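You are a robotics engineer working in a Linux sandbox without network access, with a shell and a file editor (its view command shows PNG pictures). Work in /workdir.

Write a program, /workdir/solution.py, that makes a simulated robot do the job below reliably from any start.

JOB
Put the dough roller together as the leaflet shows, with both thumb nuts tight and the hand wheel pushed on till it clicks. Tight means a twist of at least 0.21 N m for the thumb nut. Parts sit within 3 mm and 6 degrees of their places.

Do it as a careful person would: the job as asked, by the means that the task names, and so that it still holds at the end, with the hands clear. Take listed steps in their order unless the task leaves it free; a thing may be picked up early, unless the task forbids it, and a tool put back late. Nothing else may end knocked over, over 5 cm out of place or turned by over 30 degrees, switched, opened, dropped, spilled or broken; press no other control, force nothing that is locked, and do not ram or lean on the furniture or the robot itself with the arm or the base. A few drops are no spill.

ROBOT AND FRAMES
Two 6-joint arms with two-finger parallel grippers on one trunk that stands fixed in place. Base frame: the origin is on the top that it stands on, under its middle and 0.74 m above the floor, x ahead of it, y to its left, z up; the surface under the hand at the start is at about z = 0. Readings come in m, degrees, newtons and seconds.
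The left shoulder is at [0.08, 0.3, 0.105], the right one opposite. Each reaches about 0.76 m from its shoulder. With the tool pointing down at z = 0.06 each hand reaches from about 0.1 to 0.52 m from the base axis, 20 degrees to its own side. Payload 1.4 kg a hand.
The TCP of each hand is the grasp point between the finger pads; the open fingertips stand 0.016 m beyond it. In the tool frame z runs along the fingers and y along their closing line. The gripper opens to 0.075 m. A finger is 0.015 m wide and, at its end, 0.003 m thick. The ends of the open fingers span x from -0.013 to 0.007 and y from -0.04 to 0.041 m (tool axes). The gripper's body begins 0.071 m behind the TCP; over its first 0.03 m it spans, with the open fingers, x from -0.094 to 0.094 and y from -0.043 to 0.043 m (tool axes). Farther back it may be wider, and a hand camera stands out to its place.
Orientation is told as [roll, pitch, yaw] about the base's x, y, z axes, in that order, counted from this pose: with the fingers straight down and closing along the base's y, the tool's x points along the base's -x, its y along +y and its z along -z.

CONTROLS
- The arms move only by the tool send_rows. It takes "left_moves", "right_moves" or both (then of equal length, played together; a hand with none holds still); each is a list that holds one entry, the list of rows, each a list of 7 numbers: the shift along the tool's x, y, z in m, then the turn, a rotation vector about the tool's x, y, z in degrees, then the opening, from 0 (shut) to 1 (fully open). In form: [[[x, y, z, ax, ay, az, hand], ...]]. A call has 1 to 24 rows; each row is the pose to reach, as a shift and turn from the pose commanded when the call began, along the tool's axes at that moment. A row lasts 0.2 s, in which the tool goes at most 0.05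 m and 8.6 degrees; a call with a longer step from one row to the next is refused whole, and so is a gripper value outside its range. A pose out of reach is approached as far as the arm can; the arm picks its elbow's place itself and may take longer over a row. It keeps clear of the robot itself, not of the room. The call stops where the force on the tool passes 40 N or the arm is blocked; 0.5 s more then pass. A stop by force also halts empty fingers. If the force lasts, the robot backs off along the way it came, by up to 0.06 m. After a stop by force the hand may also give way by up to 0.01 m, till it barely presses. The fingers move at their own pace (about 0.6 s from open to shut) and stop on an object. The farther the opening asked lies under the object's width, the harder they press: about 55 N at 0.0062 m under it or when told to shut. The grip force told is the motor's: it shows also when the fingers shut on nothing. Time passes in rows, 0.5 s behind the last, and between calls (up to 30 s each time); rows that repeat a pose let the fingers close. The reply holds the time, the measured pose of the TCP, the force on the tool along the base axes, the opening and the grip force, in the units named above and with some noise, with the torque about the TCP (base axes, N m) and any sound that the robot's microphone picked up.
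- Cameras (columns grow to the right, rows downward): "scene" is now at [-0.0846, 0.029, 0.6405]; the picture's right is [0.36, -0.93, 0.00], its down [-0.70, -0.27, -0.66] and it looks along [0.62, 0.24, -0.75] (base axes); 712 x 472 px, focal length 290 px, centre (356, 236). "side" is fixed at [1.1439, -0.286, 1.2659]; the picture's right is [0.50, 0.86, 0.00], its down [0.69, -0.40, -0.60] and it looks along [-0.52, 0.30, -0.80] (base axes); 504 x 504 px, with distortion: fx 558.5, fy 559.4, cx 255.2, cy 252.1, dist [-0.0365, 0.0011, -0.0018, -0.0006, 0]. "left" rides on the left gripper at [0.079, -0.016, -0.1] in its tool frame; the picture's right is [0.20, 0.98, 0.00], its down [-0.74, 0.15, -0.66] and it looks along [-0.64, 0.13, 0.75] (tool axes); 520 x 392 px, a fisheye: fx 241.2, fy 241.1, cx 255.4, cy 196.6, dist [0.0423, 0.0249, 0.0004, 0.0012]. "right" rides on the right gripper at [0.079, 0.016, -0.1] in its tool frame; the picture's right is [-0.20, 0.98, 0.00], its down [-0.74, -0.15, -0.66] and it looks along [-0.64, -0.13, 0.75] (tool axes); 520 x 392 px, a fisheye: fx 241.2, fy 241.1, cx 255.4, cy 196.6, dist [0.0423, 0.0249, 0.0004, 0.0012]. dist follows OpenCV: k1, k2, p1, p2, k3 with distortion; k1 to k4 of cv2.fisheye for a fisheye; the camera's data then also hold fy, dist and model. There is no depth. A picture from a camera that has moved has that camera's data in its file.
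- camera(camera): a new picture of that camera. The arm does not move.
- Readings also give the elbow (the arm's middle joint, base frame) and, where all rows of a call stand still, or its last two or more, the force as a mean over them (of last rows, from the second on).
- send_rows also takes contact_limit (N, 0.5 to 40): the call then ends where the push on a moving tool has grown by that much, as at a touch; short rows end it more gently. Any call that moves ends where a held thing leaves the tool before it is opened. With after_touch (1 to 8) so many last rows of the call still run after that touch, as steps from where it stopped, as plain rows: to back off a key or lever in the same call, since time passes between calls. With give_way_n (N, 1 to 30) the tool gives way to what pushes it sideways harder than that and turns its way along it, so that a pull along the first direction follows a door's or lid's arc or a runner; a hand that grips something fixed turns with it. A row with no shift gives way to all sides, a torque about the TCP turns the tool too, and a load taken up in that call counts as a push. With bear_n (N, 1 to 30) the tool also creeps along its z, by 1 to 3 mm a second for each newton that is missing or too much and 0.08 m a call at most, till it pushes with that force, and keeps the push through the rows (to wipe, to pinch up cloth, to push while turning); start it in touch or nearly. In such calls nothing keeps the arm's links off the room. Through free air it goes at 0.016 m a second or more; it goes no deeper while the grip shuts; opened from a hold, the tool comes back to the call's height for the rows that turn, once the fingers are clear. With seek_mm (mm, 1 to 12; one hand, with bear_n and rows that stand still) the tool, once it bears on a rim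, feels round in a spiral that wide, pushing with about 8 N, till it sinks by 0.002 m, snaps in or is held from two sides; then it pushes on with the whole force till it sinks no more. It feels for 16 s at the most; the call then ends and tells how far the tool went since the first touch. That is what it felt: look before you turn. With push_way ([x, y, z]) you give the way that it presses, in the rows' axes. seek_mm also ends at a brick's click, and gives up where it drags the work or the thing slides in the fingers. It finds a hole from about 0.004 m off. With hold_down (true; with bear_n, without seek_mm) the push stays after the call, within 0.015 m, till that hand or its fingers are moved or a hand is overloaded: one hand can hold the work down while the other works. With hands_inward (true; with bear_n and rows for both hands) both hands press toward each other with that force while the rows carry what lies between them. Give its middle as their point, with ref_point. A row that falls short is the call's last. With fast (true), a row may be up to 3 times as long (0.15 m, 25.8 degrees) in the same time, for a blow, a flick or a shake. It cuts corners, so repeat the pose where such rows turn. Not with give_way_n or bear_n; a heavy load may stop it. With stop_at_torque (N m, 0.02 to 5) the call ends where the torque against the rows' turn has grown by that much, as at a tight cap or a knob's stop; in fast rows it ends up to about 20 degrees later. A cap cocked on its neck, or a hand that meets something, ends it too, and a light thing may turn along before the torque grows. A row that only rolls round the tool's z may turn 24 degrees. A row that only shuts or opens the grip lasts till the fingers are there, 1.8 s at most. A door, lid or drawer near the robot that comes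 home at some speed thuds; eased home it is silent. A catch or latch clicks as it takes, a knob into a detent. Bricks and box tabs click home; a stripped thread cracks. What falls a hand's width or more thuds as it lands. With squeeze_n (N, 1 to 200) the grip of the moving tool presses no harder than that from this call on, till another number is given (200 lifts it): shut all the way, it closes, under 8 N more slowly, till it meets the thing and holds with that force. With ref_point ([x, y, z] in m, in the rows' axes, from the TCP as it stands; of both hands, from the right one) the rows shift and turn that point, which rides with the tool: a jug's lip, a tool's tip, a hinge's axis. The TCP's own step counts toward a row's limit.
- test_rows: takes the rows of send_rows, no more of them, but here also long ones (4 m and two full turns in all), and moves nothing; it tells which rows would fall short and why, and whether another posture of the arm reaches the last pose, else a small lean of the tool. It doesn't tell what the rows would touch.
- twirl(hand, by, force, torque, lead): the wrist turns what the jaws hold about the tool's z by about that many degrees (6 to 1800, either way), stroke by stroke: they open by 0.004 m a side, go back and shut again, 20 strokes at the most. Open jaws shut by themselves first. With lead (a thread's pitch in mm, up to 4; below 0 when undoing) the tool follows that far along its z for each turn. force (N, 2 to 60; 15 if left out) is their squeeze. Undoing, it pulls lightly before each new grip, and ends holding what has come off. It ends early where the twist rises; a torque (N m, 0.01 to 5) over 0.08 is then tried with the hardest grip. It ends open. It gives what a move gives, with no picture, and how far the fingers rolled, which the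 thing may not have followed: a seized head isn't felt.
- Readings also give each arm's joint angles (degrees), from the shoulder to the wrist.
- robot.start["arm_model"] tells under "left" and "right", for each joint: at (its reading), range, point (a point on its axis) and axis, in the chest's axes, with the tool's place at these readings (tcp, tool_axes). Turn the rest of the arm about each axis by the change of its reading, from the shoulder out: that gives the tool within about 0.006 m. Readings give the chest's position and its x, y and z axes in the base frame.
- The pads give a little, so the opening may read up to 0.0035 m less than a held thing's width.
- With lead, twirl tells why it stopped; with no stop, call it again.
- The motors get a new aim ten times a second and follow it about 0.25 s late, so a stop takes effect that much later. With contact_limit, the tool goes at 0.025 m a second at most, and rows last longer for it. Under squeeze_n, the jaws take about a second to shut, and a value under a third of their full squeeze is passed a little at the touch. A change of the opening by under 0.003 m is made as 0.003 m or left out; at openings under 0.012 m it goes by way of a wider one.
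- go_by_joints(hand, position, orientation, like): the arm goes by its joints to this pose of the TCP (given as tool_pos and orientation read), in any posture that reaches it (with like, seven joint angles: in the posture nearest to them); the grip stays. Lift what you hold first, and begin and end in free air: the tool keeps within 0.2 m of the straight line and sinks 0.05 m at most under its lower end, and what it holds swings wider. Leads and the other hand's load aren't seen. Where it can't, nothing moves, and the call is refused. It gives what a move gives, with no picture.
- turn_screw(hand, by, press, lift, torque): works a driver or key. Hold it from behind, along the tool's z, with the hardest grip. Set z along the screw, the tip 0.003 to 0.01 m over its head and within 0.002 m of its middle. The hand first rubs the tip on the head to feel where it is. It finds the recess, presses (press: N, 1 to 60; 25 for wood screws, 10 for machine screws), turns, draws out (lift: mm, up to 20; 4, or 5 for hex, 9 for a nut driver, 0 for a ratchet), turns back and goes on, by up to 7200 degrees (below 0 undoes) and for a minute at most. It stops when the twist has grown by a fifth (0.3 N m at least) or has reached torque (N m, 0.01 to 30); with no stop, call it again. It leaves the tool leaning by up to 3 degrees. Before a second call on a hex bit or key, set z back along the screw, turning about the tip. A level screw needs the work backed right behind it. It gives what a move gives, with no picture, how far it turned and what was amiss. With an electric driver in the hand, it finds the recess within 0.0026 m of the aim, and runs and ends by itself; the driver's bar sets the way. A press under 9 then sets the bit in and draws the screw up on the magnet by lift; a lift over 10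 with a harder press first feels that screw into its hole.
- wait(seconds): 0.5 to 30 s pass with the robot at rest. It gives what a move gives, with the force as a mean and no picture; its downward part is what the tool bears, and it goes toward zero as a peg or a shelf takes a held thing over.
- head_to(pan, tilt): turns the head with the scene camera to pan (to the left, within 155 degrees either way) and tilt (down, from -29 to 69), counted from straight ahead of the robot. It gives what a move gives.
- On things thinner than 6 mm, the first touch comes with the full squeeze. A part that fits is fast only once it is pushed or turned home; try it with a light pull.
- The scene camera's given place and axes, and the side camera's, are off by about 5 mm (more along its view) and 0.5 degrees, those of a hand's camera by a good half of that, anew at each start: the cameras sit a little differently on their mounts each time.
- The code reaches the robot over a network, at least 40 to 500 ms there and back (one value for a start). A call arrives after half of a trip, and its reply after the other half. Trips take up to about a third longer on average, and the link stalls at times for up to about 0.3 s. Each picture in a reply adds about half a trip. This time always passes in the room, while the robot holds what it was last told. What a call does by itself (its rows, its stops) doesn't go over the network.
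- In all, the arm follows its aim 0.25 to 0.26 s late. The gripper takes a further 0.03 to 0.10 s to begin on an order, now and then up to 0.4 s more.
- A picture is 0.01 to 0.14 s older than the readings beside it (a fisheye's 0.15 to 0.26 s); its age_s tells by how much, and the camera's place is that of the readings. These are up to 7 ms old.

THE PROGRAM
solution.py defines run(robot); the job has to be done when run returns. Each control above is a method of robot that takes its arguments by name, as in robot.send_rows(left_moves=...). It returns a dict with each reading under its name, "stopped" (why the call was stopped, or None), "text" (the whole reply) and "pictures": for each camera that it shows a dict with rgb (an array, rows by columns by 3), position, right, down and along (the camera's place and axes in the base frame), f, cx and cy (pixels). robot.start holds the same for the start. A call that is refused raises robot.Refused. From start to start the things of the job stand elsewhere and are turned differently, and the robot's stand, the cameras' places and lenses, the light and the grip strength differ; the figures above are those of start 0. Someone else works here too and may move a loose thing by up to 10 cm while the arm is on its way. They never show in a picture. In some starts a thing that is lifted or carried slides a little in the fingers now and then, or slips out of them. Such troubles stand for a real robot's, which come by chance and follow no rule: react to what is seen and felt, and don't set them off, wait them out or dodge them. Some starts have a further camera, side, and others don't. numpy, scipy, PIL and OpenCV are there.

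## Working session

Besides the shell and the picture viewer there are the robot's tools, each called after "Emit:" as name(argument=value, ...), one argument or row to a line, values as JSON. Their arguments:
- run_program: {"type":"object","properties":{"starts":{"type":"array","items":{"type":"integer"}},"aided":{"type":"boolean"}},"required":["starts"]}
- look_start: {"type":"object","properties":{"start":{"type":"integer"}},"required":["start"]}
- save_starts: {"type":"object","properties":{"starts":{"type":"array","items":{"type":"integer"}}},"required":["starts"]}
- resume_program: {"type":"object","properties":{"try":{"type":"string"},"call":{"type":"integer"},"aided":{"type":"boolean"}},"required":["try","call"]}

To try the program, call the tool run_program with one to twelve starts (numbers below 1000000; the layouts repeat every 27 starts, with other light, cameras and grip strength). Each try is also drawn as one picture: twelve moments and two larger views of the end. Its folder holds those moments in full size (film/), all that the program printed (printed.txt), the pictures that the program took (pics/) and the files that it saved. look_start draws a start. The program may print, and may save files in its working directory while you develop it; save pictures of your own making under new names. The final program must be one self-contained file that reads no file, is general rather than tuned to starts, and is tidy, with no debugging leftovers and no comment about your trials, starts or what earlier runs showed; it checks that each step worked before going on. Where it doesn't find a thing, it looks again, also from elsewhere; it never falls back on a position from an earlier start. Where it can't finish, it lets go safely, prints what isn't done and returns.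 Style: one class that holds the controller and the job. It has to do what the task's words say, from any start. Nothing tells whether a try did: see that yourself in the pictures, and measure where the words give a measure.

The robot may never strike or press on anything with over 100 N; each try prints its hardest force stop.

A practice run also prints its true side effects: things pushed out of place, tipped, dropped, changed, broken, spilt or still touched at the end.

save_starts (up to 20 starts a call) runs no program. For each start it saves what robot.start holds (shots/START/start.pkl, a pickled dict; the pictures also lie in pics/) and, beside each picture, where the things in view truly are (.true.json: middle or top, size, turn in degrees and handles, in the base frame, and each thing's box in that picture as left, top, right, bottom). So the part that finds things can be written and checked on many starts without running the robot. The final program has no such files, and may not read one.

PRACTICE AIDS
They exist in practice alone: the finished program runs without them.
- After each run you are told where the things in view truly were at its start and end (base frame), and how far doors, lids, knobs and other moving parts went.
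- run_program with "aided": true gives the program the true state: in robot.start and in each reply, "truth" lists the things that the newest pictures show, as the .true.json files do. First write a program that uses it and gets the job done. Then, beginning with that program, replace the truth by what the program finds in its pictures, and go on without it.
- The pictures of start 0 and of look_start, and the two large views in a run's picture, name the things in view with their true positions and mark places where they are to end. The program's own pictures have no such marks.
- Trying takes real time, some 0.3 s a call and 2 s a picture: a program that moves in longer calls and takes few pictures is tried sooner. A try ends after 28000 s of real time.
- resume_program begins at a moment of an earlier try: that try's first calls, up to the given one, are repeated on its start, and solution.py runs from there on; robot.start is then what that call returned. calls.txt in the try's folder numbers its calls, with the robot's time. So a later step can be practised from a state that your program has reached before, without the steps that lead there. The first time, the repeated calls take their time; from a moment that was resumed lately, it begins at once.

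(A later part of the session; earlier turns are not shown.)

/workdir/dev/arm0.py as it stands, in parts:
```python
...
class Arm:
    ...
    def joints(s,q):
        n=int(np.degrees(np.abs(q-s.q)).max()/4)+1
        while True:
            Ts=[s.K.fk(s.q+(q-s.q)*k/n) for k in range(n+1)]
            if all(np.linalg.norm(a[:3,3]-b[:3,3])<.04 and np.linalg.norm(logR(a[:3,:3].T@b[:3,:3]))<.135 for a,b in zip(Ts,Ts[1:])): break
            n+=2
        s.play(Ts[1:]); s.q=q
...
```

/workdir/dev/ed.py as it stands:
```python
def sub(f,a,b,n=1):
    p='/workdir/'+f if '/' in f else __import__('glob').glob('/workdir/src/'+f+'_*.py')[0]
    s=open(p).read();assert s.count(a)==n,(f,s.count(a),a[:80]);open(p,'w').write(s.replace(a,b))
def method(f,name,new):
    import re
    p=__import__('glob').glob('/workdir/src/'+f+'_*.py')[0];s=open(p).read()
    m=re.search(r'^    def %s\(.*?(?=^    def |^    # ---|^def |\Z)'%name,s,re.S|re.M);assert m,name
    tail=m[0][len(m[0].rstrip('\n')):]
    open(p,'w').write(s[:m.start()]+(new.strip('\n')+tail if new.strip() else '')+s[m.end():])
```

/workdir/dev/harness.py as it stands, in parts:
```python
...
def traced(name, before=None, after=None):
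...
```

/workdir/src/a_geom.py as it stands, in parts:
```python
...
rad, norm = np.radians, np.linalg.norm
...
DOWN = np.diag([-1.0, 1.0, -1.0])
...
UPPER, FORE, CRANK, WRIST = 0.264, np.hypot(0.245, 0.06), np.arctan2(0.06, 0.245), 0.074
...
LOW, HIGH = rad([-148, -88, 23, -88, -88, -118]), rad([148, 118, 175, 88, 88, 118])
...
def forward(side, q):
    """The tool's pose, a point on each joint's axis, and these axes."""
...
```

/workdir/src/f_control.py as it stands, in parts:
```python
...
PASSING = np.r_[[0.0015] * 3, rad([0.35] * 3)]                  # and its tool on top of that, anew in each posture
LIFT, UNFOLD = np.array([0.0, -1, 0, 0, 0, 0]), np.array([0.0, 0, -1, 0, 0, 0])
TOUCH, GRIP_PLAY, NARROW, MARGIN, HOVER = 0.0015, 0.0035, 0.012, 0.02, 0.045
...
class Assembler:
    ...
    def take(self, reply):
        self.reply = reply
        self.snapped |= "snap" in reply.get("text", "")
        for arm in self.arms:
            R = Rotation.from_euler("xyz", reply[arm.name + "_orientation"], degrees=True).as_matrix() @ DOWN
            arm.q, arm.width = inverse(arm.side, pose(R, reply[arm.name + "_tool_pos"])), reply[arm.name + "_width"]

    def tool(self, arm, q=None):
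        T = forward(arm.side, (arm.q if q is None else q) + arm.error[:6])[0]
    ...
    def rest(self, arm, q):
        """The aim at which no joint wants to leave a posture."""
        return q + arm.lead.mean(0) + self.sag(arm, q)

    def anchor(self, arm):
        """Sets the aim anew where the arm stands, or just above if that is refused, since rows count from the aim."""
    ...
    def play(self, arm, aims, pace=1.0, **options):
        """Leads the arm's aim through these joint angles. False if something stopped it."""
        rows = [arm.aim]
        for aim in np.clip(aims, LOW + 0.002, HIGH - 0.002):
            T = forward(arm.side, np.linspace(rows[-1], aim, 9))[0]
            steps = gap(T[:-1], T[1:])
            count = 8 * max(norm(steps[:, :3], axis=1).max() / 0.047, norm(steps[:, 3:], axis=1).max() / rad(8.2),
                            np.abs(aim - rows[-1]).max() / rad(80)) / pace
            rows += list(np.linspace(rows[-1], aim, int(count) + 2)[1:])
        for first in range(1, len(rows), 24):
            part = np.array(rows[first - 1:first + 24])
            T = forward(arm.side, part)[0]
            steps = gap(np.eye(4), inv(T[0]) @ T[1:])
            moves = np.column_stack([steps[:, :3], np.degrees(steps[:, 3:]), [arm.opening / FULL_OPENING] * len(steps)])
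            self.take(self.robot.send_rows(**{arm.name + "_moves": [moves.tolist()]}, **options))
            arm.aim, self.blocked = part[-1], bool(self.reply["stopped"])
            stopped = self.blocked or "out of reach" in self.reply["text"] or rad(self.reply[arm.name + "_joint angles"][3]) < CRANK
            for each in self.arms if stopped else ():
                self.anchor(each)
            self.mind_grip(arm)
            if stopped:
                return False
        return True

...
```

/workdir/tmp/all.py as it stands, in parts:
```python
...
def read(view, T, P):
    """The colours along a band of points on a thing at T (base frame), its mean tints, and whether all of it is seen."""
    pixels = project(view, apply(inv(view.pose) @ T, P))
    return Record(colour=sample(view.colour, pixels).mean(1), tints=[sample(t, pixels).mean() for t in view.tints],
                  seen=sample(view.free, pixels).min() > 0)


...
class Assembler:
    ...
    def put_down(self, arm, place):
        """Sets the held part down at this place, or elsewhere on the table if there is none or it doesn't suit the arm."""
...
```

```bash
cd /workdir && cat dev/s_flip.py && cat dev/harness.py && cat dev/ed.py && cat dev/build.py
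```

```text
def script(A, extra):
    arm=A.arms[1]
    print(A.reply['right_joint angles'],np.degrees(arm.q))
    for a in A.arms: A.anchor(a)
    print(A.reply['right_joint angles'],np.degrees(arm.q),A.reply['clock'])
    A.put_down(arm,arm.held.home)
    print(A.reply['right_joint angles'],np.degrees(arm.q))


# ================= dev harness
import pickle, base64, time, traceback, functools
np.set_printoptions(suppress=True, linewidth=200, precision=2)
MMDEG = np.array([1e3] * 3 + [180 / np.pi] * 3)
LOG = Record(calls=0, depth=0, view=None, drawn=[], t0=time.time(), parts=0, A=None, extra=None, texts=[], fits=[], plays=False, screwing=False, file=open('log.txt', 'w'))
COLS = [(0, 255, 0), (0, 255, 255), (255, 0, 255), (255, 255, 0)]


def say(*a):
    print("%4d" % LOG.calls + "  " * LOG.depth, *a, flush=True, file=LOG.file)
    if a[0] in ("END", "LOST", "STOPPED", "TEXT", "tighten", "HUNT", "PUSH"):
        print("%4d" % LOG.calls, *a, flush=True)


class Counted:
    def __init__(self, robot):
        self.r, self.start, self.Refused = robot, robot.start, robot.Refused

    def __getattr__(self, name):
        def call(**k):
            out = getattr(self.r, name)(**k)
            LOG.calls += 1
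            if out.get("clock", 0) > CAP:
                raise KeyboardInterrupt
            if out.get("stopped"):
                say("STOPPED", name, out["stopped"])
            if "out of reach" in out.get("text", ""):
                say("REACH", [l for l in out["text"].splitlines() if "out of reach" in l])
            for l in out.get("text", "").splitlines():
                if l.strip() and "joints allow" not in l and "out of reach" not in l and not l.startswith(("clock", "left_", "right_", "chest", "head pan", "stops so far", "hardest press")) and name != "camera" and not l.startswith("stopped"):
                    say("TEXT", name, l[:200])
                    LOG.texts.append(l)
            return out
        return call


def overlay(view, shape, T, col):
    if LOG.view is not view.rgb:
        LOG.view, LOG.im = view.rgb, cv2.resize(view.rgb, None, fx=2, fy=2, interpolation=cv2.INTER_CUBIC)
    P = edges_in(view, shape, T)[0]
    if len(P):
        for u in (project(view, apply(T, P)) + .5) * 2 - .5:
            cv2.circle(LOG.im, (int(round(u[0])), int(round(u[1]))), 0, COLS[col], -1)
    cv2.imwrite("o%04d.jpg" % LOG.calls, (LOG.im[::-1, ::-1] if view.fisheye else LOG.im)[..., ::-1], [1, 88])


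def traced(name, before=None, after=None):
    f = getattr(Assembler, name)

    def g(self, *a, **k):
        memo = before(self, *a, **k) if before else None
        LOG.depth += 1
        try:
            out = f(self, *a, **k)
        finally:
            LOG.depth -= 1
        if after:
            after(self, out, memo, *a, **k)
        return out
    setattr(Assembler, name, g)


def dump(A, tag):
    kinds = {id(s): k for k, s in SHAPES.items()}
    d = {k: v for k, v in vars(A).items() if k not in ("robot", "reply", "fixtures", "get_ready", "built")}
    d["fixtures"] = [(kinds.get(id(s)) or s, T) for s, T in A.fixtures]
    pickle.dump((LOG.calls, d, LOG.extra), open("s%04d_%s.pkl" % (LOG.calls, tag.replace(" ", "")), "wb"))


_fit = fit
def fit(*a, **k):
    LOG.fit = _fit(*a, **k)
    LOG.fits = LOG.fits[-30:] + [LOG.fit]
    return LOG.fit


_seek = seek
def seek(*a, **k):
    LOG.fit = _seek(*a, **k)
    return LOG.fit


def force(A, arm):
    return "F %s w %.1f" % (np.round(A.reply[arm.name + "_ft_force"], 0), arm.width * 1e3)


def a_sight(A, out, memo, arm, view, shape, T, doubt, enough):
    kind = next((k for k, s in SHAPES.items() if s is shape), "built")
    say("sight", arm.name, kind, "q %.2f n %d" % (LOG.fit.quality, LOG.fit.support), None if out is None else gap(T, out) * MMDEG,
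        "err", np.degrees(arm.error[:6]), arm.error[6:8] * 1e3, arm.error[8:] * MMDEG)
    overlay(view, shape, inv(view.pose) @ (T if out is None else out), 2 * (out is None))


def a_held(A, out, memo, arm, view):
    say("held", "q %.2f n %d" % (LOG.fit.quality, LOG.fit.support), gap(memo, arm.held.grip) * MMDEG)
    overlay(Record(**vars(view) | {"free": view.whole}), SHAPES[arm.held.kind], inv(arm.mount) @ arm.held.grip, 1)


DATA, DOWN4 = [], pose(DOWN)
def a_play(A, out, memo, arm, *a, **k):
    DATA.append((LOG.calls, arm.side, arm.held and arm.held.kind, arm.held and arm.held.grip, memo, arm.q, arm.aim, A.reply[arm.name + "_ft_force"], A.reply[arm.name + "_torque"]))
    if LOG.plays:
        say("step", "yaw %.1f" % np.degrees(yaw_of(A.tool(arm) @ DOWN4)), force(A, arm), A.reply[arm.name + "_grip_force"], A.reply[arm.name + "_torque"], np.degrees(arm.aim - arm.q))
traced("play", lambda A, arm, *a, **k: arm.q, a_play)


def a_follow(A, out, memo, arm, path, *a, **k):
    if VERBOSE:
        say("follow", arm.name, len(path), "moved", np.degrees(path[-1] - memo), "miss", np.degrees(arm.q - path[-1]), force(A, arm))


def b_part(A, kind, seat):
    LOG.extra = None
    dump(A, kind)
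    if LOG.parts >= PARTS:
        raise KeyboardInterrupt
    LOG.parts += 1
    say("=====", kind, seat[:3, 3] * 1e3, "clock", A.reply["clock"], "real %.0f" % (time.time() - LOG.t0))


def b_pick(A, p):
    say("pick", p.arm.name, p.thing.kind, "at", p.thing.pose[:3, 3] * 1e3, "yaw %.0f" % np.degrees(yaw_of(p.thing.pose)), "merit %.2f" % p.merit,
        "z", p.grasp[:3, 2], "up", p.thing.pose[2, :3], "stop", None if p.last else (p.goal[:2, 3], p.goal[2, :3]))


def b_put(A, arm, seat):
    LOG.extra = (arm.name, seat)
    dump(A, "put")
    say("put_in")


def a_down(A, out, memo, arm, seat):
    say("let_down", out, "at", gap(A.frame @ seat, A.tool(arm) @ arm.held.grip) * MMDEG if arm.held else None, force(A, arm))


traced("sight", None, a_sight)
traced("sight_held", lambda A, arm, view: arm.held.grip, a_held)
traced("follow", lambda A, arm, *a, **k: arm.q, a_follow)
traced("fit_part", b_part)
traced("pick", b_pick, lambda A, out, m, p: say("picked", out, force(A, p.arm)))
traced("put_in", b_put, lambda A, out, m, *a: say("put", out))
def b_inspect(A, *a):
    LOG.fits = []
def a_inspect(A, out, memo, arm, thing, seat, heights, *a):
    fits = LOG.fits[-len(heights):]
    best = max(fits, key=lambda f: f.quality + 0.1 * (f is fits[0]))
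    say("inspect", thing.kind, "q", np.array([f.quality for f in fits]), "n %d" % best.support, None if out is None else gap(seat, out) * MMDEG)
    overlay(LOG.last, SHAPES[thing.kind], best.pose, 1)
traced("inspect", b_inspect, a_inspect)
traced("hand_view", None, lambda A, out, *a: setattr(LOG, "last", out))
traced("wiggle", lambda A, arm, seat, h: say("wiggle from", gap(A.frame @ seat, A.tool(arm) @ arm.held.grip) * MMDEG, force(A, arm)))
traced("check", None, lambda A, out, m, *a: say("check", out))
traced("shove", lambda A, t, r: say("shove", t.pose[:2, 3] * 1e3), lambda A, out, m, *a: say("pulled", out))
traced("travel", None, lambda A, out, m, arm, goal: out or say("TRAVEL FAILED", np.degrees(goal), np.degrees(arm.q)))
traced("put_down", lambda A, *a: say("put_down"))
traced("let_go", lambda A, *a: say("let_go"))
traced("let_down", lambda A, arm, seat: say("let_down from", gap(A.frame @ seat, A.tool(arm) @ arm.held.grip) * MMDEG), a_down)
traced("trim", lambda A, arm, T, point, *a: gap(A.tool(arm) @ shift(point), T @ shift(point)) * MMDEG,
       lambda A, out, m, arm, T, point, *a: say("trim", out, m, "->", gap(A.tool(arm) @ shift(point), T @ shift(point)) * MMDEG))
traced("route", None, lambda A, out, m, arm, goal: say("route", arm.name, len(out), "to", np.degrees(goal).round(0)))
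traced("survey", lambda A, *a, **k: len(A.things), lambda A, out, n, *a, **k: n != len(A.things) and say("known", " ".join("%s(%d,%d)" % (t.kind[:5], *t.pose[:2, 3] * 1e3) for t in A.things)))
traced("search", lambda A, kinds: say("search", kinds[:2]), lambda A, out, m, kinds: say("missing", {k: A.missing([k]) for k in kinds if A.missing([k])}))
traced("find_tins", None, lambda A, *a: say("tins", [(T[:2, 3] * 1e3).round() for s, T in A.fixtures if s is SHAPES["tin"]]))
traced("mind_grip", lambda A, arm: arm.held and arm.width < arm.held.width - GRIP_PLAY and say("LOST", arm.held.kind, "w %.1f" % (arm.width * 1e3), "at", A.tool(arm)[:3, 3] * 1e3))
traced("look_at", lambda A, t: say("look_at", t.kind, t.pose[:3, 3] * 1e3))
traced("hunt", lambda A, t: say("HUNT", t.kind, t.pose[:3, 3] * 1e3))
traced("push", lambda A, t, p, f: say("PUSH", t.kind, p * 1e3))
traced("confirm", None, lambda A, out, m, arm, t: say("confirm", out, t.kind, t.sure, t.pose[:3, 3] * 1e3, "up", t.pose[2, :3]))
traced("choose", lambda A, *a: time.process_time(), lambda A, out, m, *a: say("chose merit %.1f reach %.1f in %.1f s" % (out.merit, out.reach, time.process_time() - m)))
traced("stroke", None, lambda A, out, m, arm, nut: say("stroke", arm.name, len(out) * STROKE_STEP, out[0][:3, 2] if len(out) else None))
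traced("tighten", lambda A, *a: (dump(A, "tighten"), setattr(LOG, "plays", True)), lambda A, out, m, *a: (say("tighten", out), setattr(LOG, "plays", False)))
traced("press", lambda A, arm, f: A.tool(arm), lambda A, out, m, arm, f: say("press", f, "moved", gap(m, A.tool(arm)) * MMDEG, A.snapped))
traced("relax", lambda A, arm: LOG.screwing and say("turned", force(A, arm), A.reply[arm.name + "_grip_force"], A.reply[arm.name + "_torque"], np.degrees(arm.aim - arm.q)))
traced("screw", lambda A, *a: (dump(A, "screw"), setattr(LOG, "screwing", True)), lambda A, *a: setattr(LOG, "screwing", False))
traced("push_on", lambda A, *a: dump(A, "push"))

_fit_part, _screw, _push = Assembler.fit_part, Assembler.screw, Assembler.push_on
SEEN = {}
def d_fit_part(A, kind, seat):
    n = SEEN[kind] = SEEN.get(kind, -1) + 1
    done = [t for t in A.fitted if t.kind == kind]
    if n < len(done):
        return done[n]
    if A.only is None or kind.split()[0] in A.only:
        return _fit_part(A, kind, seat)
    return Record(pose=shift(-5 * Z), done=True)
def d_after(f):
    def g(A, thing, seat):
        global TWIST
        if thing is not None and not getattr(thing, "done", False):
            if A.only and "strip" in A.only and SEEN["nut"] == 1:
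                TWIST = 1.2
            f(A, thing, seat)
            thing.done = True
    return g
Assembler.fit_part, Assembler.screw, Assembler.push_on = d_fit_part, d_after(_screw), d_after(_push)


def run(robot):
    A = LOG.A = Assembler(Counted(robot))
    A.only = None
    if ONLY and "left_tool_pos" in robot.start:
        here = np.r_[robot.start["left_tool_pos"], robot.start["right_tool_pos"]]
        key = min(ONLY, key=lambda k: norm(here - k))
        A.only = ONLY[key] if norm(here - key) < 0.002 else None
        say("only", A.only)
    try:
        if RESUME:
            LOG.calls, d, extra = pickle.loads(base64.b64decode(RESUME))
            d["fixtures"] = [(SHAPES[s] if isinstance(s, str) else s, T) for s, T in d["fixtures"]]
            vars(A).update(d)
            A.get_ready = lambda: None
            if "left_tool_pos" in robot.start:
                A.take(robot.start)
            else:
                A.take(A.robot.wait(seconds=0.5))
            script(A, extra)
        else:
            A.work()
    except KeyboardInterrupt:
        say("dev stop")
    except Exception:
        traceback.print_exc(file=__import__("sys").stdout)
    LOG.extra = None
    dump(A, "end")
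    pickle.dump(DATA, open("data.pkl", "wb"))
    say("END fitted", len(A.fitted), "clock", A.reply["clock"], "real %.0f" % (time.time() - LOG.t0))


def script(A, extra):
    if extra:
        arm = next(a for a in A.arms if a.name == extra[0])
        thing = arm.held
        A.put_in(arm, extra[1]) and A.check(arm, thing, extra[1], 0.55)
    A.work()
def sub(f,a,b,n=1):
    p='/workdir/'+f if '/' in f else __import__('glob').glob('/workdir/src/'+f+'_*.py')[0]
    s=open(p).read();assert s.count(a)==n,(f,s.count(a),a[:80]);open(p,'w').write(s.replace(a,b))
def method(f,name,new):
    import re
    p=__import__('glob').glob('/workdir/src/'+f+'_*.py')[0];s=open(p).read()
    m=re.search(r'^    def %s\(.*?(?=^    def |^    # ---|^def |\Z)'%name,s,re.S|re.M);assert m,name
    tail=m[0][len(m[0].rstrip('\n')):]
    open(p,'w').write(s[:m.start()]+(new.strip('\n')+tail if new.strip() else '')+s[m.end():])
"""python3 dev/build.py [parts=N] [resume=state.pkl] [script=file] [v=1] | final"""
import sys,glob,base64
o=dict(a.split('=') for a in sys.argv[1:] if '=' in a)
s=''.join(open(f).read() for f in sorted(glob.glob('/workdir/src/*.py')))
if 'final' not in sys.argv:
    s+=open('/workdir/dev/harness.py').read()
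    s+='\nPARTS, VERBOSE, RESUME = %s, %s, %r\n'%(o.get('parts',99),o.get('v',0),base64.b64encode(open(glob.glob(o['resume'])[0],'rb').read()).decode() if 'resume' in o else None)
    import pickle
    only={}
    for item in o.get('only','').split(';'):
        if item:
            st,kinds=item.split(':');d=pickle.load(open(f'/workdir/shots/{st}/start.pkl','rb'))
            only[tuple(round(v,3) for v in d['left_tool_pos']+d['right_tool_pos'])]=kinds.split(',')
    s+='ONLY = %r\nCAP = %s\n'%(only,o.get('cap',2400))
    if 'script' in o: s+=open(o['script']).read()
compile(s,'s','exec');open('/workdir/solution.py','w').write(s)
```

```bash
cd /workdir && cat > dev/s_flip.py <<'EOF'
def script(A, extra):
    arm=A.arms[1]
    print(A.reply['right_joint angles'],np.degrees(arm.q))
    for bend in (8,16,25,40):
        aim=arm.q.copy()
        aim[1:4]+=rad([-0.8*bend,bend,-0.2*bend])
        T, like = forward(arm.side, aim)[0], np.array(A.reply[arm.name + "_joint angles"])
        like[[1, 3, 4]] = np.degrees(aim[1:4])
        try:
            A.take(A.robot.go_by_joints(hand=arm.name, position=T[:3, 3].tolist(), like=like.tolist(),
                    orientation=Rotation.from_matrix(T[:3, :3] @ DOWN).as_euler("xyz", degrees=True).tolist()))
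        except A.robot.Refused as e:
            print('refused',e)
        print(bend,np.degrees(aim),A.reply['right_joint angles'],np.degrees(arm.q),A.reply['right_tool_pos'],A.reply['clock'])
        if A.reply['right_joint angles'][3]>14: break
    for a in A.arms: A.anchor(a)
    A.put_down(arm,arm.held.home)
    print(A.reply['right_joint angles'],np.degrees(arm.q))
EOF
python3 dev/build.py cap=4200 resume='runs/038_start113/s0057*' script=dev/s_flip.py
```

```text
(no output)
```

Emit:
resume_program(
  try="038_start113",
  call=183,
)

```text
start 113: the program ran to its end; ended at 368 s after 30 calls; force stops 0; side effects: dr low bush1 is still touched; picture: runs/040_start113/film.png
truly, at the start (base frame, m): 
truly, at the end (base frame, m): 
[30.1, 54.3, 0.0, 3.2, 84.3, 113.0, 30.1] [ 30.11  44.04  24.13  73.64 -22.93  30.15]
8 [ 30.11  37.64  32.13  72.04 -22.93  30.15] [30.1, 53.8, 0.0, 2.3, 87.4, 112.9, 30.2] [ 30.13  42.43  25.57  75.53 -22.98  30.15] [0.5255, -0.0814, 0.2351] 329.2
16 [ 30.13  29.63  41.57  72.33 -22.98  30.15] [30.0, 53.7, 0.0, 2.4, 88.3, 112.9, 30.1] [ 29.99  42.55  25.22  76.57 -22.86  30.02] [0.5231, -0.0839, 0.2339] 330.2
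25 [ 29.99  22.55  50.22  71.57 -22.86  30.02] [29.9, 53.6, 0.0, 2.5, 88.3, 112.9, 29.0] [ 29.94  42.71  24.78  76.92 -22.94  29.04] [0.5229, -0.0855, 0.2343] 331.1
40 [ 29.94  10.71  64.78  68.92 -22.94  29.04] [29.9, 53.6, 0.0, 2.5, 88.3, 112.9, 28.9] [ 29.92  42.54  25.12  76.72 -22.87  28.93] [0.5229, -0.0856, 0.2343] 332.2
  82 STOPPED send_rows stopped in row 14 (right hand): the arm was blocked; the commanded pose is now the measured one
  85 STOPPED send_rows stopped in row 12 (right hand): the arm was blocked; the commanded pose is now the measured one
Traceback (most recent call last):
  File "solution.py", line 2264, in run
    script(A, extra)
    ~~~~~~^^^^^^^^^^
  File "solution.py", line 2303, in script
    A.put_down(arm,arm.held.home)
    ~~~~~~~~~~^^^^^^^^^^^^^^^^^^^
  File "solution.py", line 2101, in g
    out = f(self, *a, **k)
  File "solution.py", line 1664, in put_down
    raise RuntimeError(f"the {thing.kind} couldn't be put down")
RuntimeError: the bearing couldn't be put down
```

```bash
cd /workdir && ls runs/040_start113; sed -n 180,195p runs/040_start113/calls.txt | cut -c1-400; cat runs/040_start113/log.txt | cut -c1-250 | head -30
```

```text
calls.txt
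data.pkl
film
film.png
log.txt
printed.txt
s0087_end.pkl
solution.py
180 319.4 s send_rows
181 326.1 s send_rows
182 326.9 s go_by_joints
183 328.1 s go_by_joints
184 329.2 s go_by_joints
185 330.2 s go_by_joints
186 331.1 s go_by_joints
187 332.2 s go_by_joints
188 333.0 s go_by_joints
189 334.3 s go_by_joints
190 336.0 s send_rows
191 336.8 s go_by_joints
192 337.9 s go_by_joints
193 339.8 s send_rows
194 340.6 s go_by_joints
195 341.7 s go_by_joints
  63 put_down
  63     route right 5 to [ 23.  27.  94.  22. -21.  25.]
  64         REACH ['right hand out of reach, approached as far as the arm can: row 4 (row 4: joint 3, 4 at its end (1 is at the shoulder); short by 0.011 m and 2.0 degrees)']
  69     route right 5 to [ 23.  27.  94.  22. -21.  25.]
  70         REACH ['right hand out of reach, approached as far as the arm can: row 5 (row 5: joint 3, 4 at its end (1 is at the shoulder); short by 0.034 m and 2.0 degrees)']
  75     route right 5 to [ 23.  27.  94.  22. -21.  25.]
  76         REACH ['right hand out of reach, approached as far as the arm can: row 5 (row 5: joint 4 at its end (1 is at the shoulder); short by 0.025 m and 2.0 degrees)']
  81   TRAVEL FAILED [ 22.99  26.57  93.79  22.37 -21.21  24.7 ] [ 29.98  31.22  23.    79.45 -23.04  28.92]
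  81     route right 1 to [ 17.  17. 107.  17.  18. -23.]
  82         STOPPED send_rows stopped in row 14 (right hand): the arm was blocked; the commanded pose is now the measured one
  84   TRAVEL FAILED [ 16.77  16.85 107.49  17.42  18.04 -22.95] [ 18.97  53.42  24.09  77.47  12.06 -17.4 ]
  84     route right 1 to [ 12.  33.  80.  56.  39. -76.]
  85         STOPPED send_rows stopped in row 12 (right hand): the arm was blocked; the commanded pose is now the measured one
  87   TRAVEL FAILED [ 11.67  33.34  80.2   55.52  39.16 -75.8 ] [ 14.51  65.71  23.    78.74  36.41 -63.7 ]
  87 END fitted 1 clock 367.8 real 109
```

View /workdir/runs/040_start113/film.png

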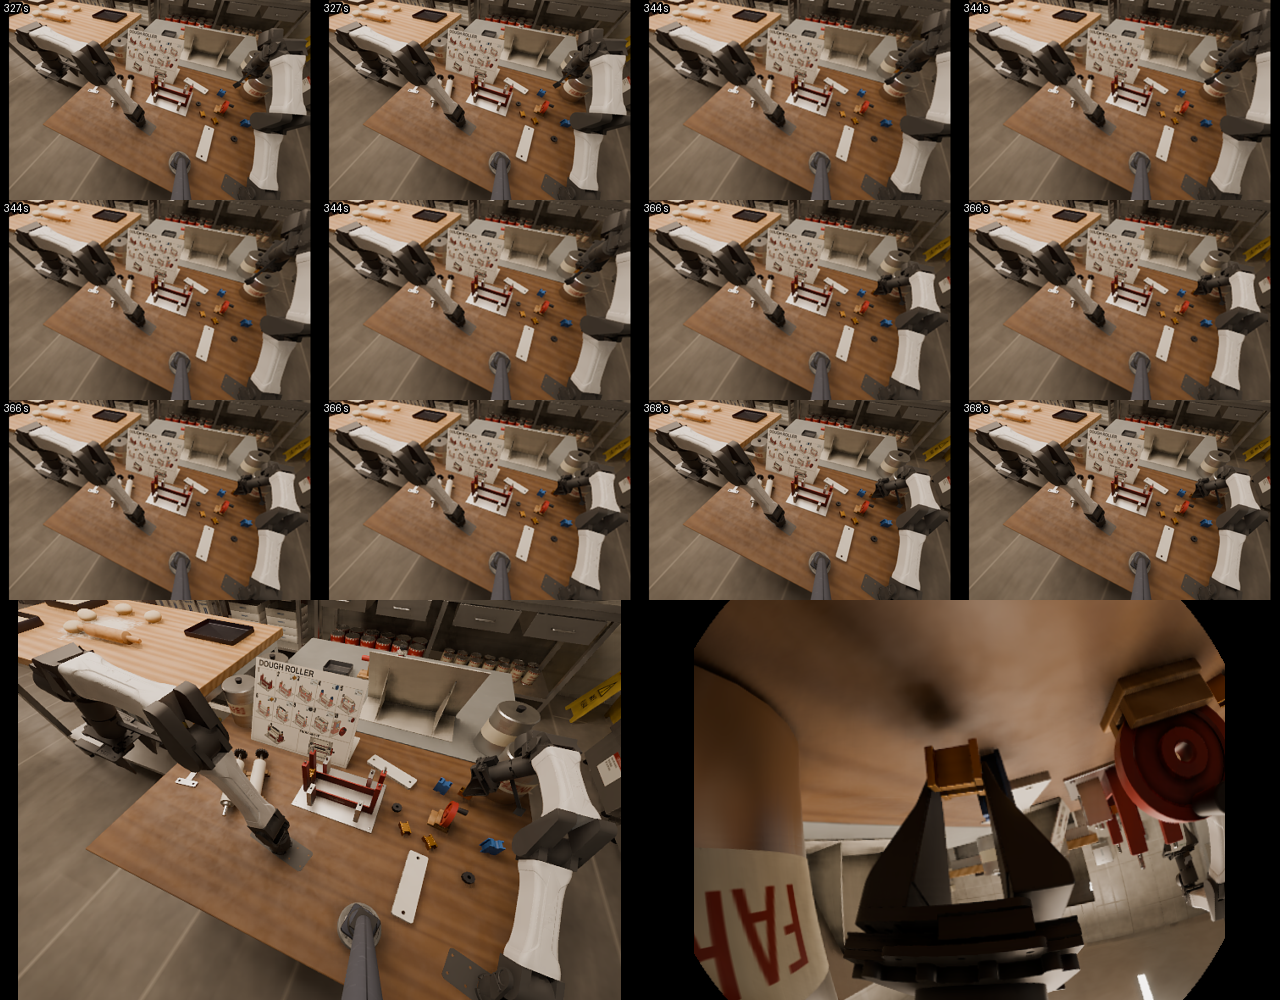

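```bash
cd /workdir && cat > dev/s_flip.py <<'EOF'
def script(A, extra):
    arm=A.arms[1]
    def show(t): print(t,A.reply['right_joint angles'],np.degrees(arm.q),A.reply['right_tool_pos'],A.reply['clock'],[l for l in A.reply['text'].splitlines() if not l.startswith(("clock", "left_", "right_", "chest", "head pan", "stops so far", "hardest press"))])
    def go(aim):
        T, like = forward(arm.side, aim)[0], np.array(A.reply[arm.name + "_joint angles"])
        like[[1, 3, 4]] = np.degrees(aim[1:4])
        try:
            A.take(A.robot.go_by_joints(hand=arm.name, position=T[:3, 3].tolist(), like=like.tolist(),
                    orientation=Rotation.from_matrix(T[:3, :3] @ DOWN).as_euler("xyz", degrees=True).tolist()))
        except A.robot.Refused as e:
            print('refused',e)
        show(np.degrees(aim))
    show('start')
    q=arm.q.copy(); q[1:4]=rad(np.array(A.reply['right_joint angles'])[[1,3,4]])
    for j3 in (8,12,14,17,22,30,45):
        aim=q.copy(); d=rad(j3)-q[2]
        aim[1:4]+=np.array([-0.8*d,d,-0.2*d])-rad([0,0,6])
        go(aim)
EOF
python3 dev/build.py cap=4200 resume='runs/038_start113/s0057*' script=dev/s_flip.py
```

```text
(no output)
```

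Emit:
resume_program(
  try="038_start113",
  call=183,
)

```text
start 113: the program ran to its end; ended at 335 s after 7 calls; force stops 0; side effects: dr low bush1 is still touched; picture: runs/041_start113/film.png
truly, at the start (base frame, m): 
truly, at the end (base frame, m): 
start [30.1, 54.3, 0.0, 3.2, 84.3, 113.0, 30.1] [ 30.11  44.04  24.13  73.64 -22.93  30.15] [0.536, -0.0753, 0.2327] 328.1 []
[ 30.11  50.46   8.    77.34 -22.93  30.15] [30.1, 51.6, 0.0, 10.9, 78.5, 113.0, 30.2] [ 30.07  45.67  23.    72.39 -22.98  30.21] [0.5454, -0.0704, 0.2283] 329.1 []
[ 30.11  47.26  12.    76.54 -22.93  30.15] [30.1, 49.3, 0.0, 13.7, 76.7, 113.0, 30.2] [ 30.07  44.79  23.    71.9  -22.89  30.09] [0.5452, -0.0703, 0.2372] 330.0 []
[ 30.11  45.66  14.    76.14 -22.93  30.15] [30.1, 48.7, 0.0, 14.5, 76.3, 113.0, 30.2] [ 30.14  44.5   23.    71.99 -22.99  30.18] [0.5441, -0.0705, 0.2396] 330.9 []
[ 30.11  43.26  17.    75.54 -22.93  30.15] [30.1, 47.5, 0.0, 14.9, 76.6, 113.0, 30.2] [ 30.09  43.54  23.    72.53 -22.95  30.16] [0.5407, -0.0729, 0.2471] 331.7 []
[ 30.11  39.26  22.    74.54 -22.93  30.15] [30.1, 45.4, 0.0, 16.1, 77.9, 113.0, 30.2] [ 30.13  42.02  23.    74.35 -23.01  30.18] [0.5316, -0.0779, 0.2565] 332.6 []
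[ 30.11  32.86  30.    72.94 -22.93  30.15] [30.1, 35.0, 0.0, 28.3, 76.7, 113.0, 30.1] [ 30.08  34.82  28.7   76.46 -22.92  30.09] [0.5026, -0.095, 0.2796] 333.6 []
[ 30.11  20.86  45.    69.94 -22.93  30.15] [30.1, 22.3, 0.0, 43.6, 73.1, 113.0, 30.1] [ 30.09  22.22  43.63  73.06 -22.92  30.09] [0.4674, -0.1153, 0.3016] 334.6 []
```

```bash
cd /workdir && cat > tmp/e1.py <<'EOF'
exec(open('dev/ed.py').read())
method('f','anchor','''
    def set_aim(self, arm, aim):
        """Sends the arm to a posture by its joints. False if that is refused."""
        T, like = forward(arm.side, aim)[0], np.array(self.reply[arm.name + "_joint angles"])
        arm.aim, like[[1, 3, 4]] = aim, np.degrees(aim[1:4])
        try:
            self.take(self.robot.go_by_joints(hand=arm.name, position=T[:3, 3].tolist(), like=like.tolist(),
                                              orientation=Rotation.from_matrix(T[:3, :3] @ DOWN).as_euler("xyz", degrees=True).tolist()))
        except self.robot.Refused:
            return False
        return True

    def anchor(self, arm):
        """Sets the aim anew where the arm stands, or just above if that is refused, since rows count from the aim."""
        q = np.clip(self.rest(arm, arm.q), LOW + 0.01, HIGH - 0.01)
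        for elbow in rad([8, 12, 14, 17, 22, 30]) if arm.overstretched else ():
            self.set_aim(arm, np.minimum(q + (elbow - q[2]) * FOLD, HIGH - 0.05))
        if not any(self.set_aim(arm, np.clip(q + lift * (LIFT + UNFOLD), LOW + 0.01, HIGH - 0.01)) for lift in np.arange(0, 0.2, 0.02)):
            raise RuntimeError(f"the {arm.name} arm is stuck")
''')
sub('f','''LIFT, UNFOLD = np.array([0.0, -1, 0, 0, 0, 0]), np.array([0.0, 0, -1, 0, 0, 0])''','''LIFT, UNFOLD, FOLD = np.array([[0, -1, 0, 0, 0, 0], [0, 0, -1, 0, 0, 0], [0, -0.5, 1, -0.5, 0, 0]])''')
sub('f','''reply[arm.name + "_tool_pos"])), reply[arm.name + "_width"]
''','''reply[arm.name + "_tool_pos"])), reply[arm.name + "_width"]
            arm.overstretched = rad(reply[arm.name + "_joint angles"][3]) < CRANK
''')
sub('f',''' or rad(self.reply[arm.name + "_joint angles"][3]) < CRANK''',''' or arm.overstretched''')
EOF
python3 tmp/e1.py; cat > dev/s_flip.py <<'EOF'
def script(A, extra):
    arm=A.arms[1]
    print(A.reply['right_joint angles'],np.degrees(arm.q))
    for a in A.arms: A.anchor(a)
    print(A.reply['right_joint angles'],np.degrees(arm.q),A.reply['clock'])
    A.put_down(arm,arm.held.home)
    print(A.reply['right_joint angles'],np.degrees(arm.q))
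EOF
python3 dev/build.py cap=4200 resume='runs/038_start113/s0057*' script=dev/s_flip.py
```

```text
(no output)
```

Emit:
resume_program(
  try="038_start113",
  call=183,
)

```text
start 113: the program ran to its end; ended at 391 s after 52 calls; force stops 0; side effects: dr wheel is still touched; picture: runs/042_start113/film.png
truly, at the start (base frame, m): 
truly, at the end (base frame, m): 
[30.1, 54.3, 0.0, 3.2, 84.3, 113.0, 30.1] [ 30.11  44.04  24.13  73.64 -22.93  30.15]
[30.1, 53.2, 0.0, 2.3, 84.5, 113.0, 30.1] [ 30.04  41.8   25.63  72.54 -22.9   30.05] 335.7
[22.9, 27.1, 0.0, 89.7, 26.8, 110.9, 24.3] [ 22.86  27.11  89.66  26.75 -20.91  24.29]
```

```bash
cd /workdir && cat runs/042_start113/log.txt | cut -c1-250 | head -30; cat > dev/s_flip.py <<'EOF'
traced("set_aim",None,lambda A,out,m,arm,aim: print(out,np.degrees(aim),A.reply[arm.name+'_joint angles'],A.reply['clock']))
def script(A, extra):
    arm=A.arms[1]
    print(A.reply['right_joint angles'],np.degrees(arm.q))
    for k in range(3): A.anchor(arm)
EOF
python3 dev/build.py cap=4200 resume='runs/038_start113/s0057*' script=dev/s_flip.py
```

```text
  65 put_down
  65     route right 5 to [ 23.  27.  94.  22. -21.  25.]
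  66         REACH ['right hand out of reach, approached as far as the arm can: row 5 (row 5: joint 3, 4 at its end (1 is at the shoulder); short by 0.023 m and 1.0 degrees)']
  83     route right 5 to [ 23.  27.  94.  22. -21.  25.]
  84         REACH ['right hand out of reach, approached as far as the arm can: row 5 (row 5: joint 3, 4 at its end (1 is at the shoulder); short by 0.03 m and 2.0 degrees)']
 101     route right 5 to [ 23.  27.  94.  22. -21.  25.]
 104   held q 0.86 n 184 [ 0.04 -0.14 -1.5   0.01 -1.07  0.53]
 106   let_go
 109 END fitted 1 clock 390.8 real 137
```

Emit:
resume_program(
  try="038_start113",
  call=183,
)

```text
start 113: the program ran to its end; ended at 348 s after 21 calls; force stops 0; side effects: dr low bush1 is still touched; picture: runs/043_start113/film.png
truly, at the start (base frame, m): 
truly, at the end (base frame, m): 
[30.1, 54.3, 0.0, 3.2, 84.3, 113.0, 30.1] [ 30.11  44.04  24.13  73.64 -22.93  30.15]
True [ 30.1   51.22   8.    80.68 -23.24  30.16] [30.1, 53.4, 0.0, 8.8, 82.3, 113.0, 30.1] 329.1
True [ 30.1   49.22  12.    78.68 -23.24  30.16] [30.1, 53.4, 0.0, 7.0, 82.3, 113.0, 30.1] 330.0
True [ 30.1   48.22  14.    77.68 -23.24  30.16] [30.1, 53.4, 0.0, 7.1, 82.3, 113.0, 30.1] 330.9
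True [ 30.1   46.72  17.    76.18 -23.24  30.16] [30.1, 53.4, 0.0, 7.1, 82.3, 113.0, 30.1] 331.9
True [ 30.1   44.22  22.    73.68 -23.24  30.16] [30.0, 53.1, 0.0, 3.8, 82.5, 113.0, 30.1] 332.8
True [ 30.1   40.22  30.    69.68 -23.24  30.16] [30.1, 53.3, 0.0, 2.5, 83.9, 112.9, 30.1] 334.0
True [ 30.1   43.42  23.6   72.88 -23.24  30.16] [30.0, 53.3, 0.0, 2.4, 84.2, 113.0, 30.1] 334.9
True [ 30.04  49.83   8.    80.04 -23.23  30.1 ] [30.0, 52.0, 0.0, 8.6, 81.9, 113.0, 30.1] 335.9
True [ 30.04  47.83  12.    78.04 -23.23  30.1 ] [30.0, 51.5, 0.0, 9.3, 81.2, 113.0, 30.1] 336.8
True [ 30.04  46.83  14.    77.04 -23.23  30.1 ] [30.0, 51.5, 0.0, 9.3, 81.2, 113.0, 30.1] 337.7
True [ 30.04  45.33  17.    75.54 -23.23  30.1 ] [30.0, 51.5, 0.0, 9.4, 81.2, 113.0, 30.1] 338.6
True [ 30.04  42.83  22.    73.04 -23.23  30.1 ] [30.0, 51.7, 0.0, 8.8, 81.5, 113.0, 30.1] 339.6
True [ 30.04  38.83  30.    69.04 -23.23  30.1 ] [30.0, 51.7, 0.0, 2.2, 83.0, 113.0, 30.1] 340.7
True [ 30.04  41.41  24.84  71.63 -23.23  30.1 ] [30.0, 52.0, 0.0, 2.6, 83.8, 113.0, 30.1] 341.6
True [ 30.02  48.68   8.    79.71 -23.27  30.18] [30.0, 51.4, 0.0, 7.5, 82.2, 113.0, 30.2] 342.6
True [ 30.02  46.68  12.    77.71 -23.27  30.18] [30.0, 50.1, 0.0, 10.0, 80.7, 113.0, 30.2] 343.6
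True [ 30.02  45.68  14.    76.71 -23.27  30.18] [30.0, 50.1, 0.0, 10.0, 80.6, 113.0, 30.2] 344.4
True [ 30.02  44.18  17.    75.21 -23.27  30.18] [30.0, 49.6, 0.0, 11.0, 80.2, 113.0, 30.2] 345.3
True [ 30.02  41.68  22.    72.71 -23.27  30.18] [30.0, 49.6, 0.0, 11.0, 80.2, 113.0, 30.2] 346.1
True [ 30.02  37.68  30.    68.71 -23.27  30.18] [30.0, 50.5, 0.0, 2.0, 82.3, 113.0, 30.2] 347.3
True [ 30.02  40.48  24.39  71.52 -23.27  30.18] [30.1, 50.9, 0.0, 3.6, 83.6, 113.0, 30.2] 348.2
```

```bash
cd /workdir && cat > dev/s_flip.py <<'EOF'
traced("set_aim",None,lambda A,out,m,arm,aim: print(out,np.degrees(aim),A.reply[arm.name+'_joint angles'],A.reply['clock']))
def script(A, extra):
    arm=A.arms[1]
    print(A.reply['right_joint angles'],np.degrees(arm.q))
    q0=arm.q.copy()
    for k,(dq) in enumerate(([0,0,0,0,0,0],[-20,-10,0,0,20,0],[-30,-5,0,-30,0,0],[-30,-25,0,5,30,0])):
        q=q0+rad(dq)
        if k:
            print('flip')
            for elbow,lift in ((24,0),(14,0),(14,4),(14,8),(4,8)):
                A.set_aim(arm,q+(rad(elbow)-q[2])*FOLD+rad(lift)*LIFT)
            q=arm.q.copy()
        print('back')
        for elbow,lift in ((8,8),(14,8),(14,4),(14,0),(30,0)):
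            A.set_aim(arm,np.minimum(q+(rad(elbow)-q[2])*FOLD+rad(lift)*LIFT,HIGH-0.05))
EOF
python3 dev/build.py cap=4200 resume='runs/038_start113/s0057*' script=dev/s_flip.py
```

```text
(no output)
```

Emit:
resume_program(
  try="038_start113",
  call=183,
)

```text
start 113: the program ran to its end; ended at 359 s after 35 calls; force stops 0; side effects: dr low bush1 is still touched; picture: runs/044_start113/film.png
truly, at the start (base frame, m): 
truly, at the end (base frame, m): 
32.0, 0.0, 15.1, 78.5, 93.9, 29.8] 336.6
True [10.11 36.11  4.   83.71 -2.93 30.15] [10.1, 31.0, 0.0, 16.7, 77.7, 93.9, 29.8] 337.5
back
True [10.12 27.41  8.   82.01 -3.88 29.81] [10.1, 23.0, 0.0, 20.6, 78.0, 94.0, 29.8] 338.4
True [10.12 24.41 14.   79.01 -3.88 29.81] [10.0, 22.7, 0.0, 19.5, 78.1, 94.0, 29.8] 339.3
True [10.12 28.41 14.   79.01 -3.88 29.81] [10.2, 25.7, 0.0, 19.1, 77.5, 94.1, 29.8] 340.1
True [10.12 32.41 14.   79.01 -3.88 29.81] [10.1, 28.9, 0.0, 20.7, 76.9, 94.0, 29.8] 341.0
True [10.12 24.41 30.   71.01 -3.88 29.81] [10.1, 26.7, 0.0, 30.2, 73.8, 94.0, 29.8] 342.0
flip
False [  0.11  39.11  24.    43.71 -22.93  30.15] [10.1, 26.7, 0.0, 30.2, 73.8, 94.0, 29.8] 342.0
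False [  0.11  44.11  14.    48.71 -22.93  30.15] [10.1, 26.7, 0.0, 30.2, 73.8, 94.0, 29.8] 342.0
True [  0.11  40.11  14.    48.71 -22.93  30.15] [-0.4, 37.3, 0.0, 22.4, 50.9, 110.4, 29.6] 343.3
True [  0.11  36.11  14.    48.71 -22.93  30.15] [-0.2, 37.5, 0.0, 18.1, 49.7, 112.1, 29.6] 344.2
True [  0.11  41.11   4.    53.71 -22.93  30.15] [-0.2, 36.0, 0.0, 19.9, 49.0, 112.1, 29.6] 345.1
back
True [ -0.19  34.03   8.    54.89 -22.18  29.65] [-0.3, 31.5, 0.0, 18.7, 49.6, 112.0, 29.6] 346.0
True [ -0.19  31.03  14.    51.89 -22.18  29.65] [-0.3, 31.8, 0.0, 17.1, 51.2, 112.0, 29.6] 346.9
True [ -0.19  35.03  14.    51.89 -22.18  29.65] [-0.3, 32.0, 0.0, 19.5, 49.9, 112.0, 29.6] 347.7
True [ -0.19  39.03  14.    51.89 -22.18  29.65] [-0.3, 35.7, 0.0, 20.4, 49.3, 112.0, 29.6] 348.6
True [ -0.19  31.03  30.    43.89 -22.18  29.65] [-0.3, 34.4, 0.0, 28.9, 47.9, 112.0, 29.6] 349.6
flip
True [ 0.11 19.11 24.   78.71  7.07 30.15] [-0.2, 18.5, 0.0, 25.0, 75.3, 86.0, 29.7] 350.6
True [ 0.11 24.11 14.   83.71  7.07 30.15] [-0.2, 20.3, 0.0, 21.9, 80.0, 83.9, 29.7] 351.6
True [ 0.11 20.11 14.   83.71  7.07 30.15] [-0.1, 20.3, 0.0, 18.6, 81.7, 83.7, 29.7] 352.4
True [ 0.11 16.11 14.   83.71  7.07 30.15] [-0.1, 17.2, 0.0, 15.6, 83.3, 83.7, 29.7] 353.3
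True [ 0.11 21.11  4.   88.71  7.07 30.15] [-0.2, 16.8, 0.0, 15.7, 83.3, 83.6, 29.7] 354.2
back
True [-0.1  12.72  8.   85.14  6.27 29.77] [-0.1, 8.2, 0.0, 17.0, 83.4, 83.9, 29.7] 355.1
True [-0.1   9.72 14.   84.04  6.27 29.77] [-0.1, 7.7, 0.0, 19.2, 82.9, 83.9, 29.7] 356.0
True [-0.1  13.72 14.   84.04  6.27 29.77] [-0.1, 10.1, 0.0, 21.0, 82.4, 83.8, 29.7] 356.9
True [-0.1  17.72 14.   84.04  6.27 29.77] [-0.2, 15.1, 0.0, 20.5, 81.8, 83.7, 29.7] 357.8
True [-0.1   9.72 30.   76.04  6.27 29.77] [-0.1, 11.4, 0.0, 29.8, 79.3, 83.8, 29.7] 358.8
```

```bash
cd /workdir && head -14 runs/044_start113/printed.txt
```

```text
[30.1, 54.3, 0.0, 3.2, 84.3, 113.0, 30.1] [ 30.11  44.04  24.13  73.64 -22.93  30.15]
back
True [ 30.11  44.11   8.    81.71 -22.93  30.15] [30.1, 45.3, 0.0, 8.8, 83.4, 113.0, 30.1] 329.1
True [ 30.11  41.11  14.    78.71 -22.93  30.15] [30.1, 45.3, 0.0, 8.8, 83.4, 113.0, 30.1] 330.0
True [ 30.11  45.11  14.    78.71 -22.93  30.15] [30.1, 44.2, 0.0, 13.6, 80.8, 113.0, 30.1] 330.9
True [ 30.11  49.11  14.    78.71 -22.93  30.15] [30.2, 46.4, 0.0, 17.8, 78.1, 112.9, 30.1] 331.8
True [ 30.11  41.11  30.    70.71 -22.93  30.15] [30.1, 44.7, 0.0, 28.4, 74.3, 112.9, 30.1] 332.8
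flip
True [10.11 34.11 24.   73.71 -2.93 30.15] [8.9, 36.4, 0.0, 23.6, 73.2, 96.7, 29.9] 333.9
True [10.11 39.11 14.   78.71 -2.93 30.15] [10.1, 36.2, 0.0, 19.3, 76.2, 93.9, 29.8] 334.8
True [10.11 35.11 14.   78.71 -2.93 30.15] [10.1, 37.3, 0.0, 15.3, 78.6, 93.8, 29.9] 335.7
True [10.11 31.11 14.   78.71 -2.93 30.15] [10.1, 32.0, 0.0, 15.1, 78.5, 93.9, 29.8] 336.6
True [10.11 36.11  4.   83.71 -2.93 30.15] [10.1, 31.0, 0.0, 16.7, 77.7, 93.9, 29.8] 337.5
back
```

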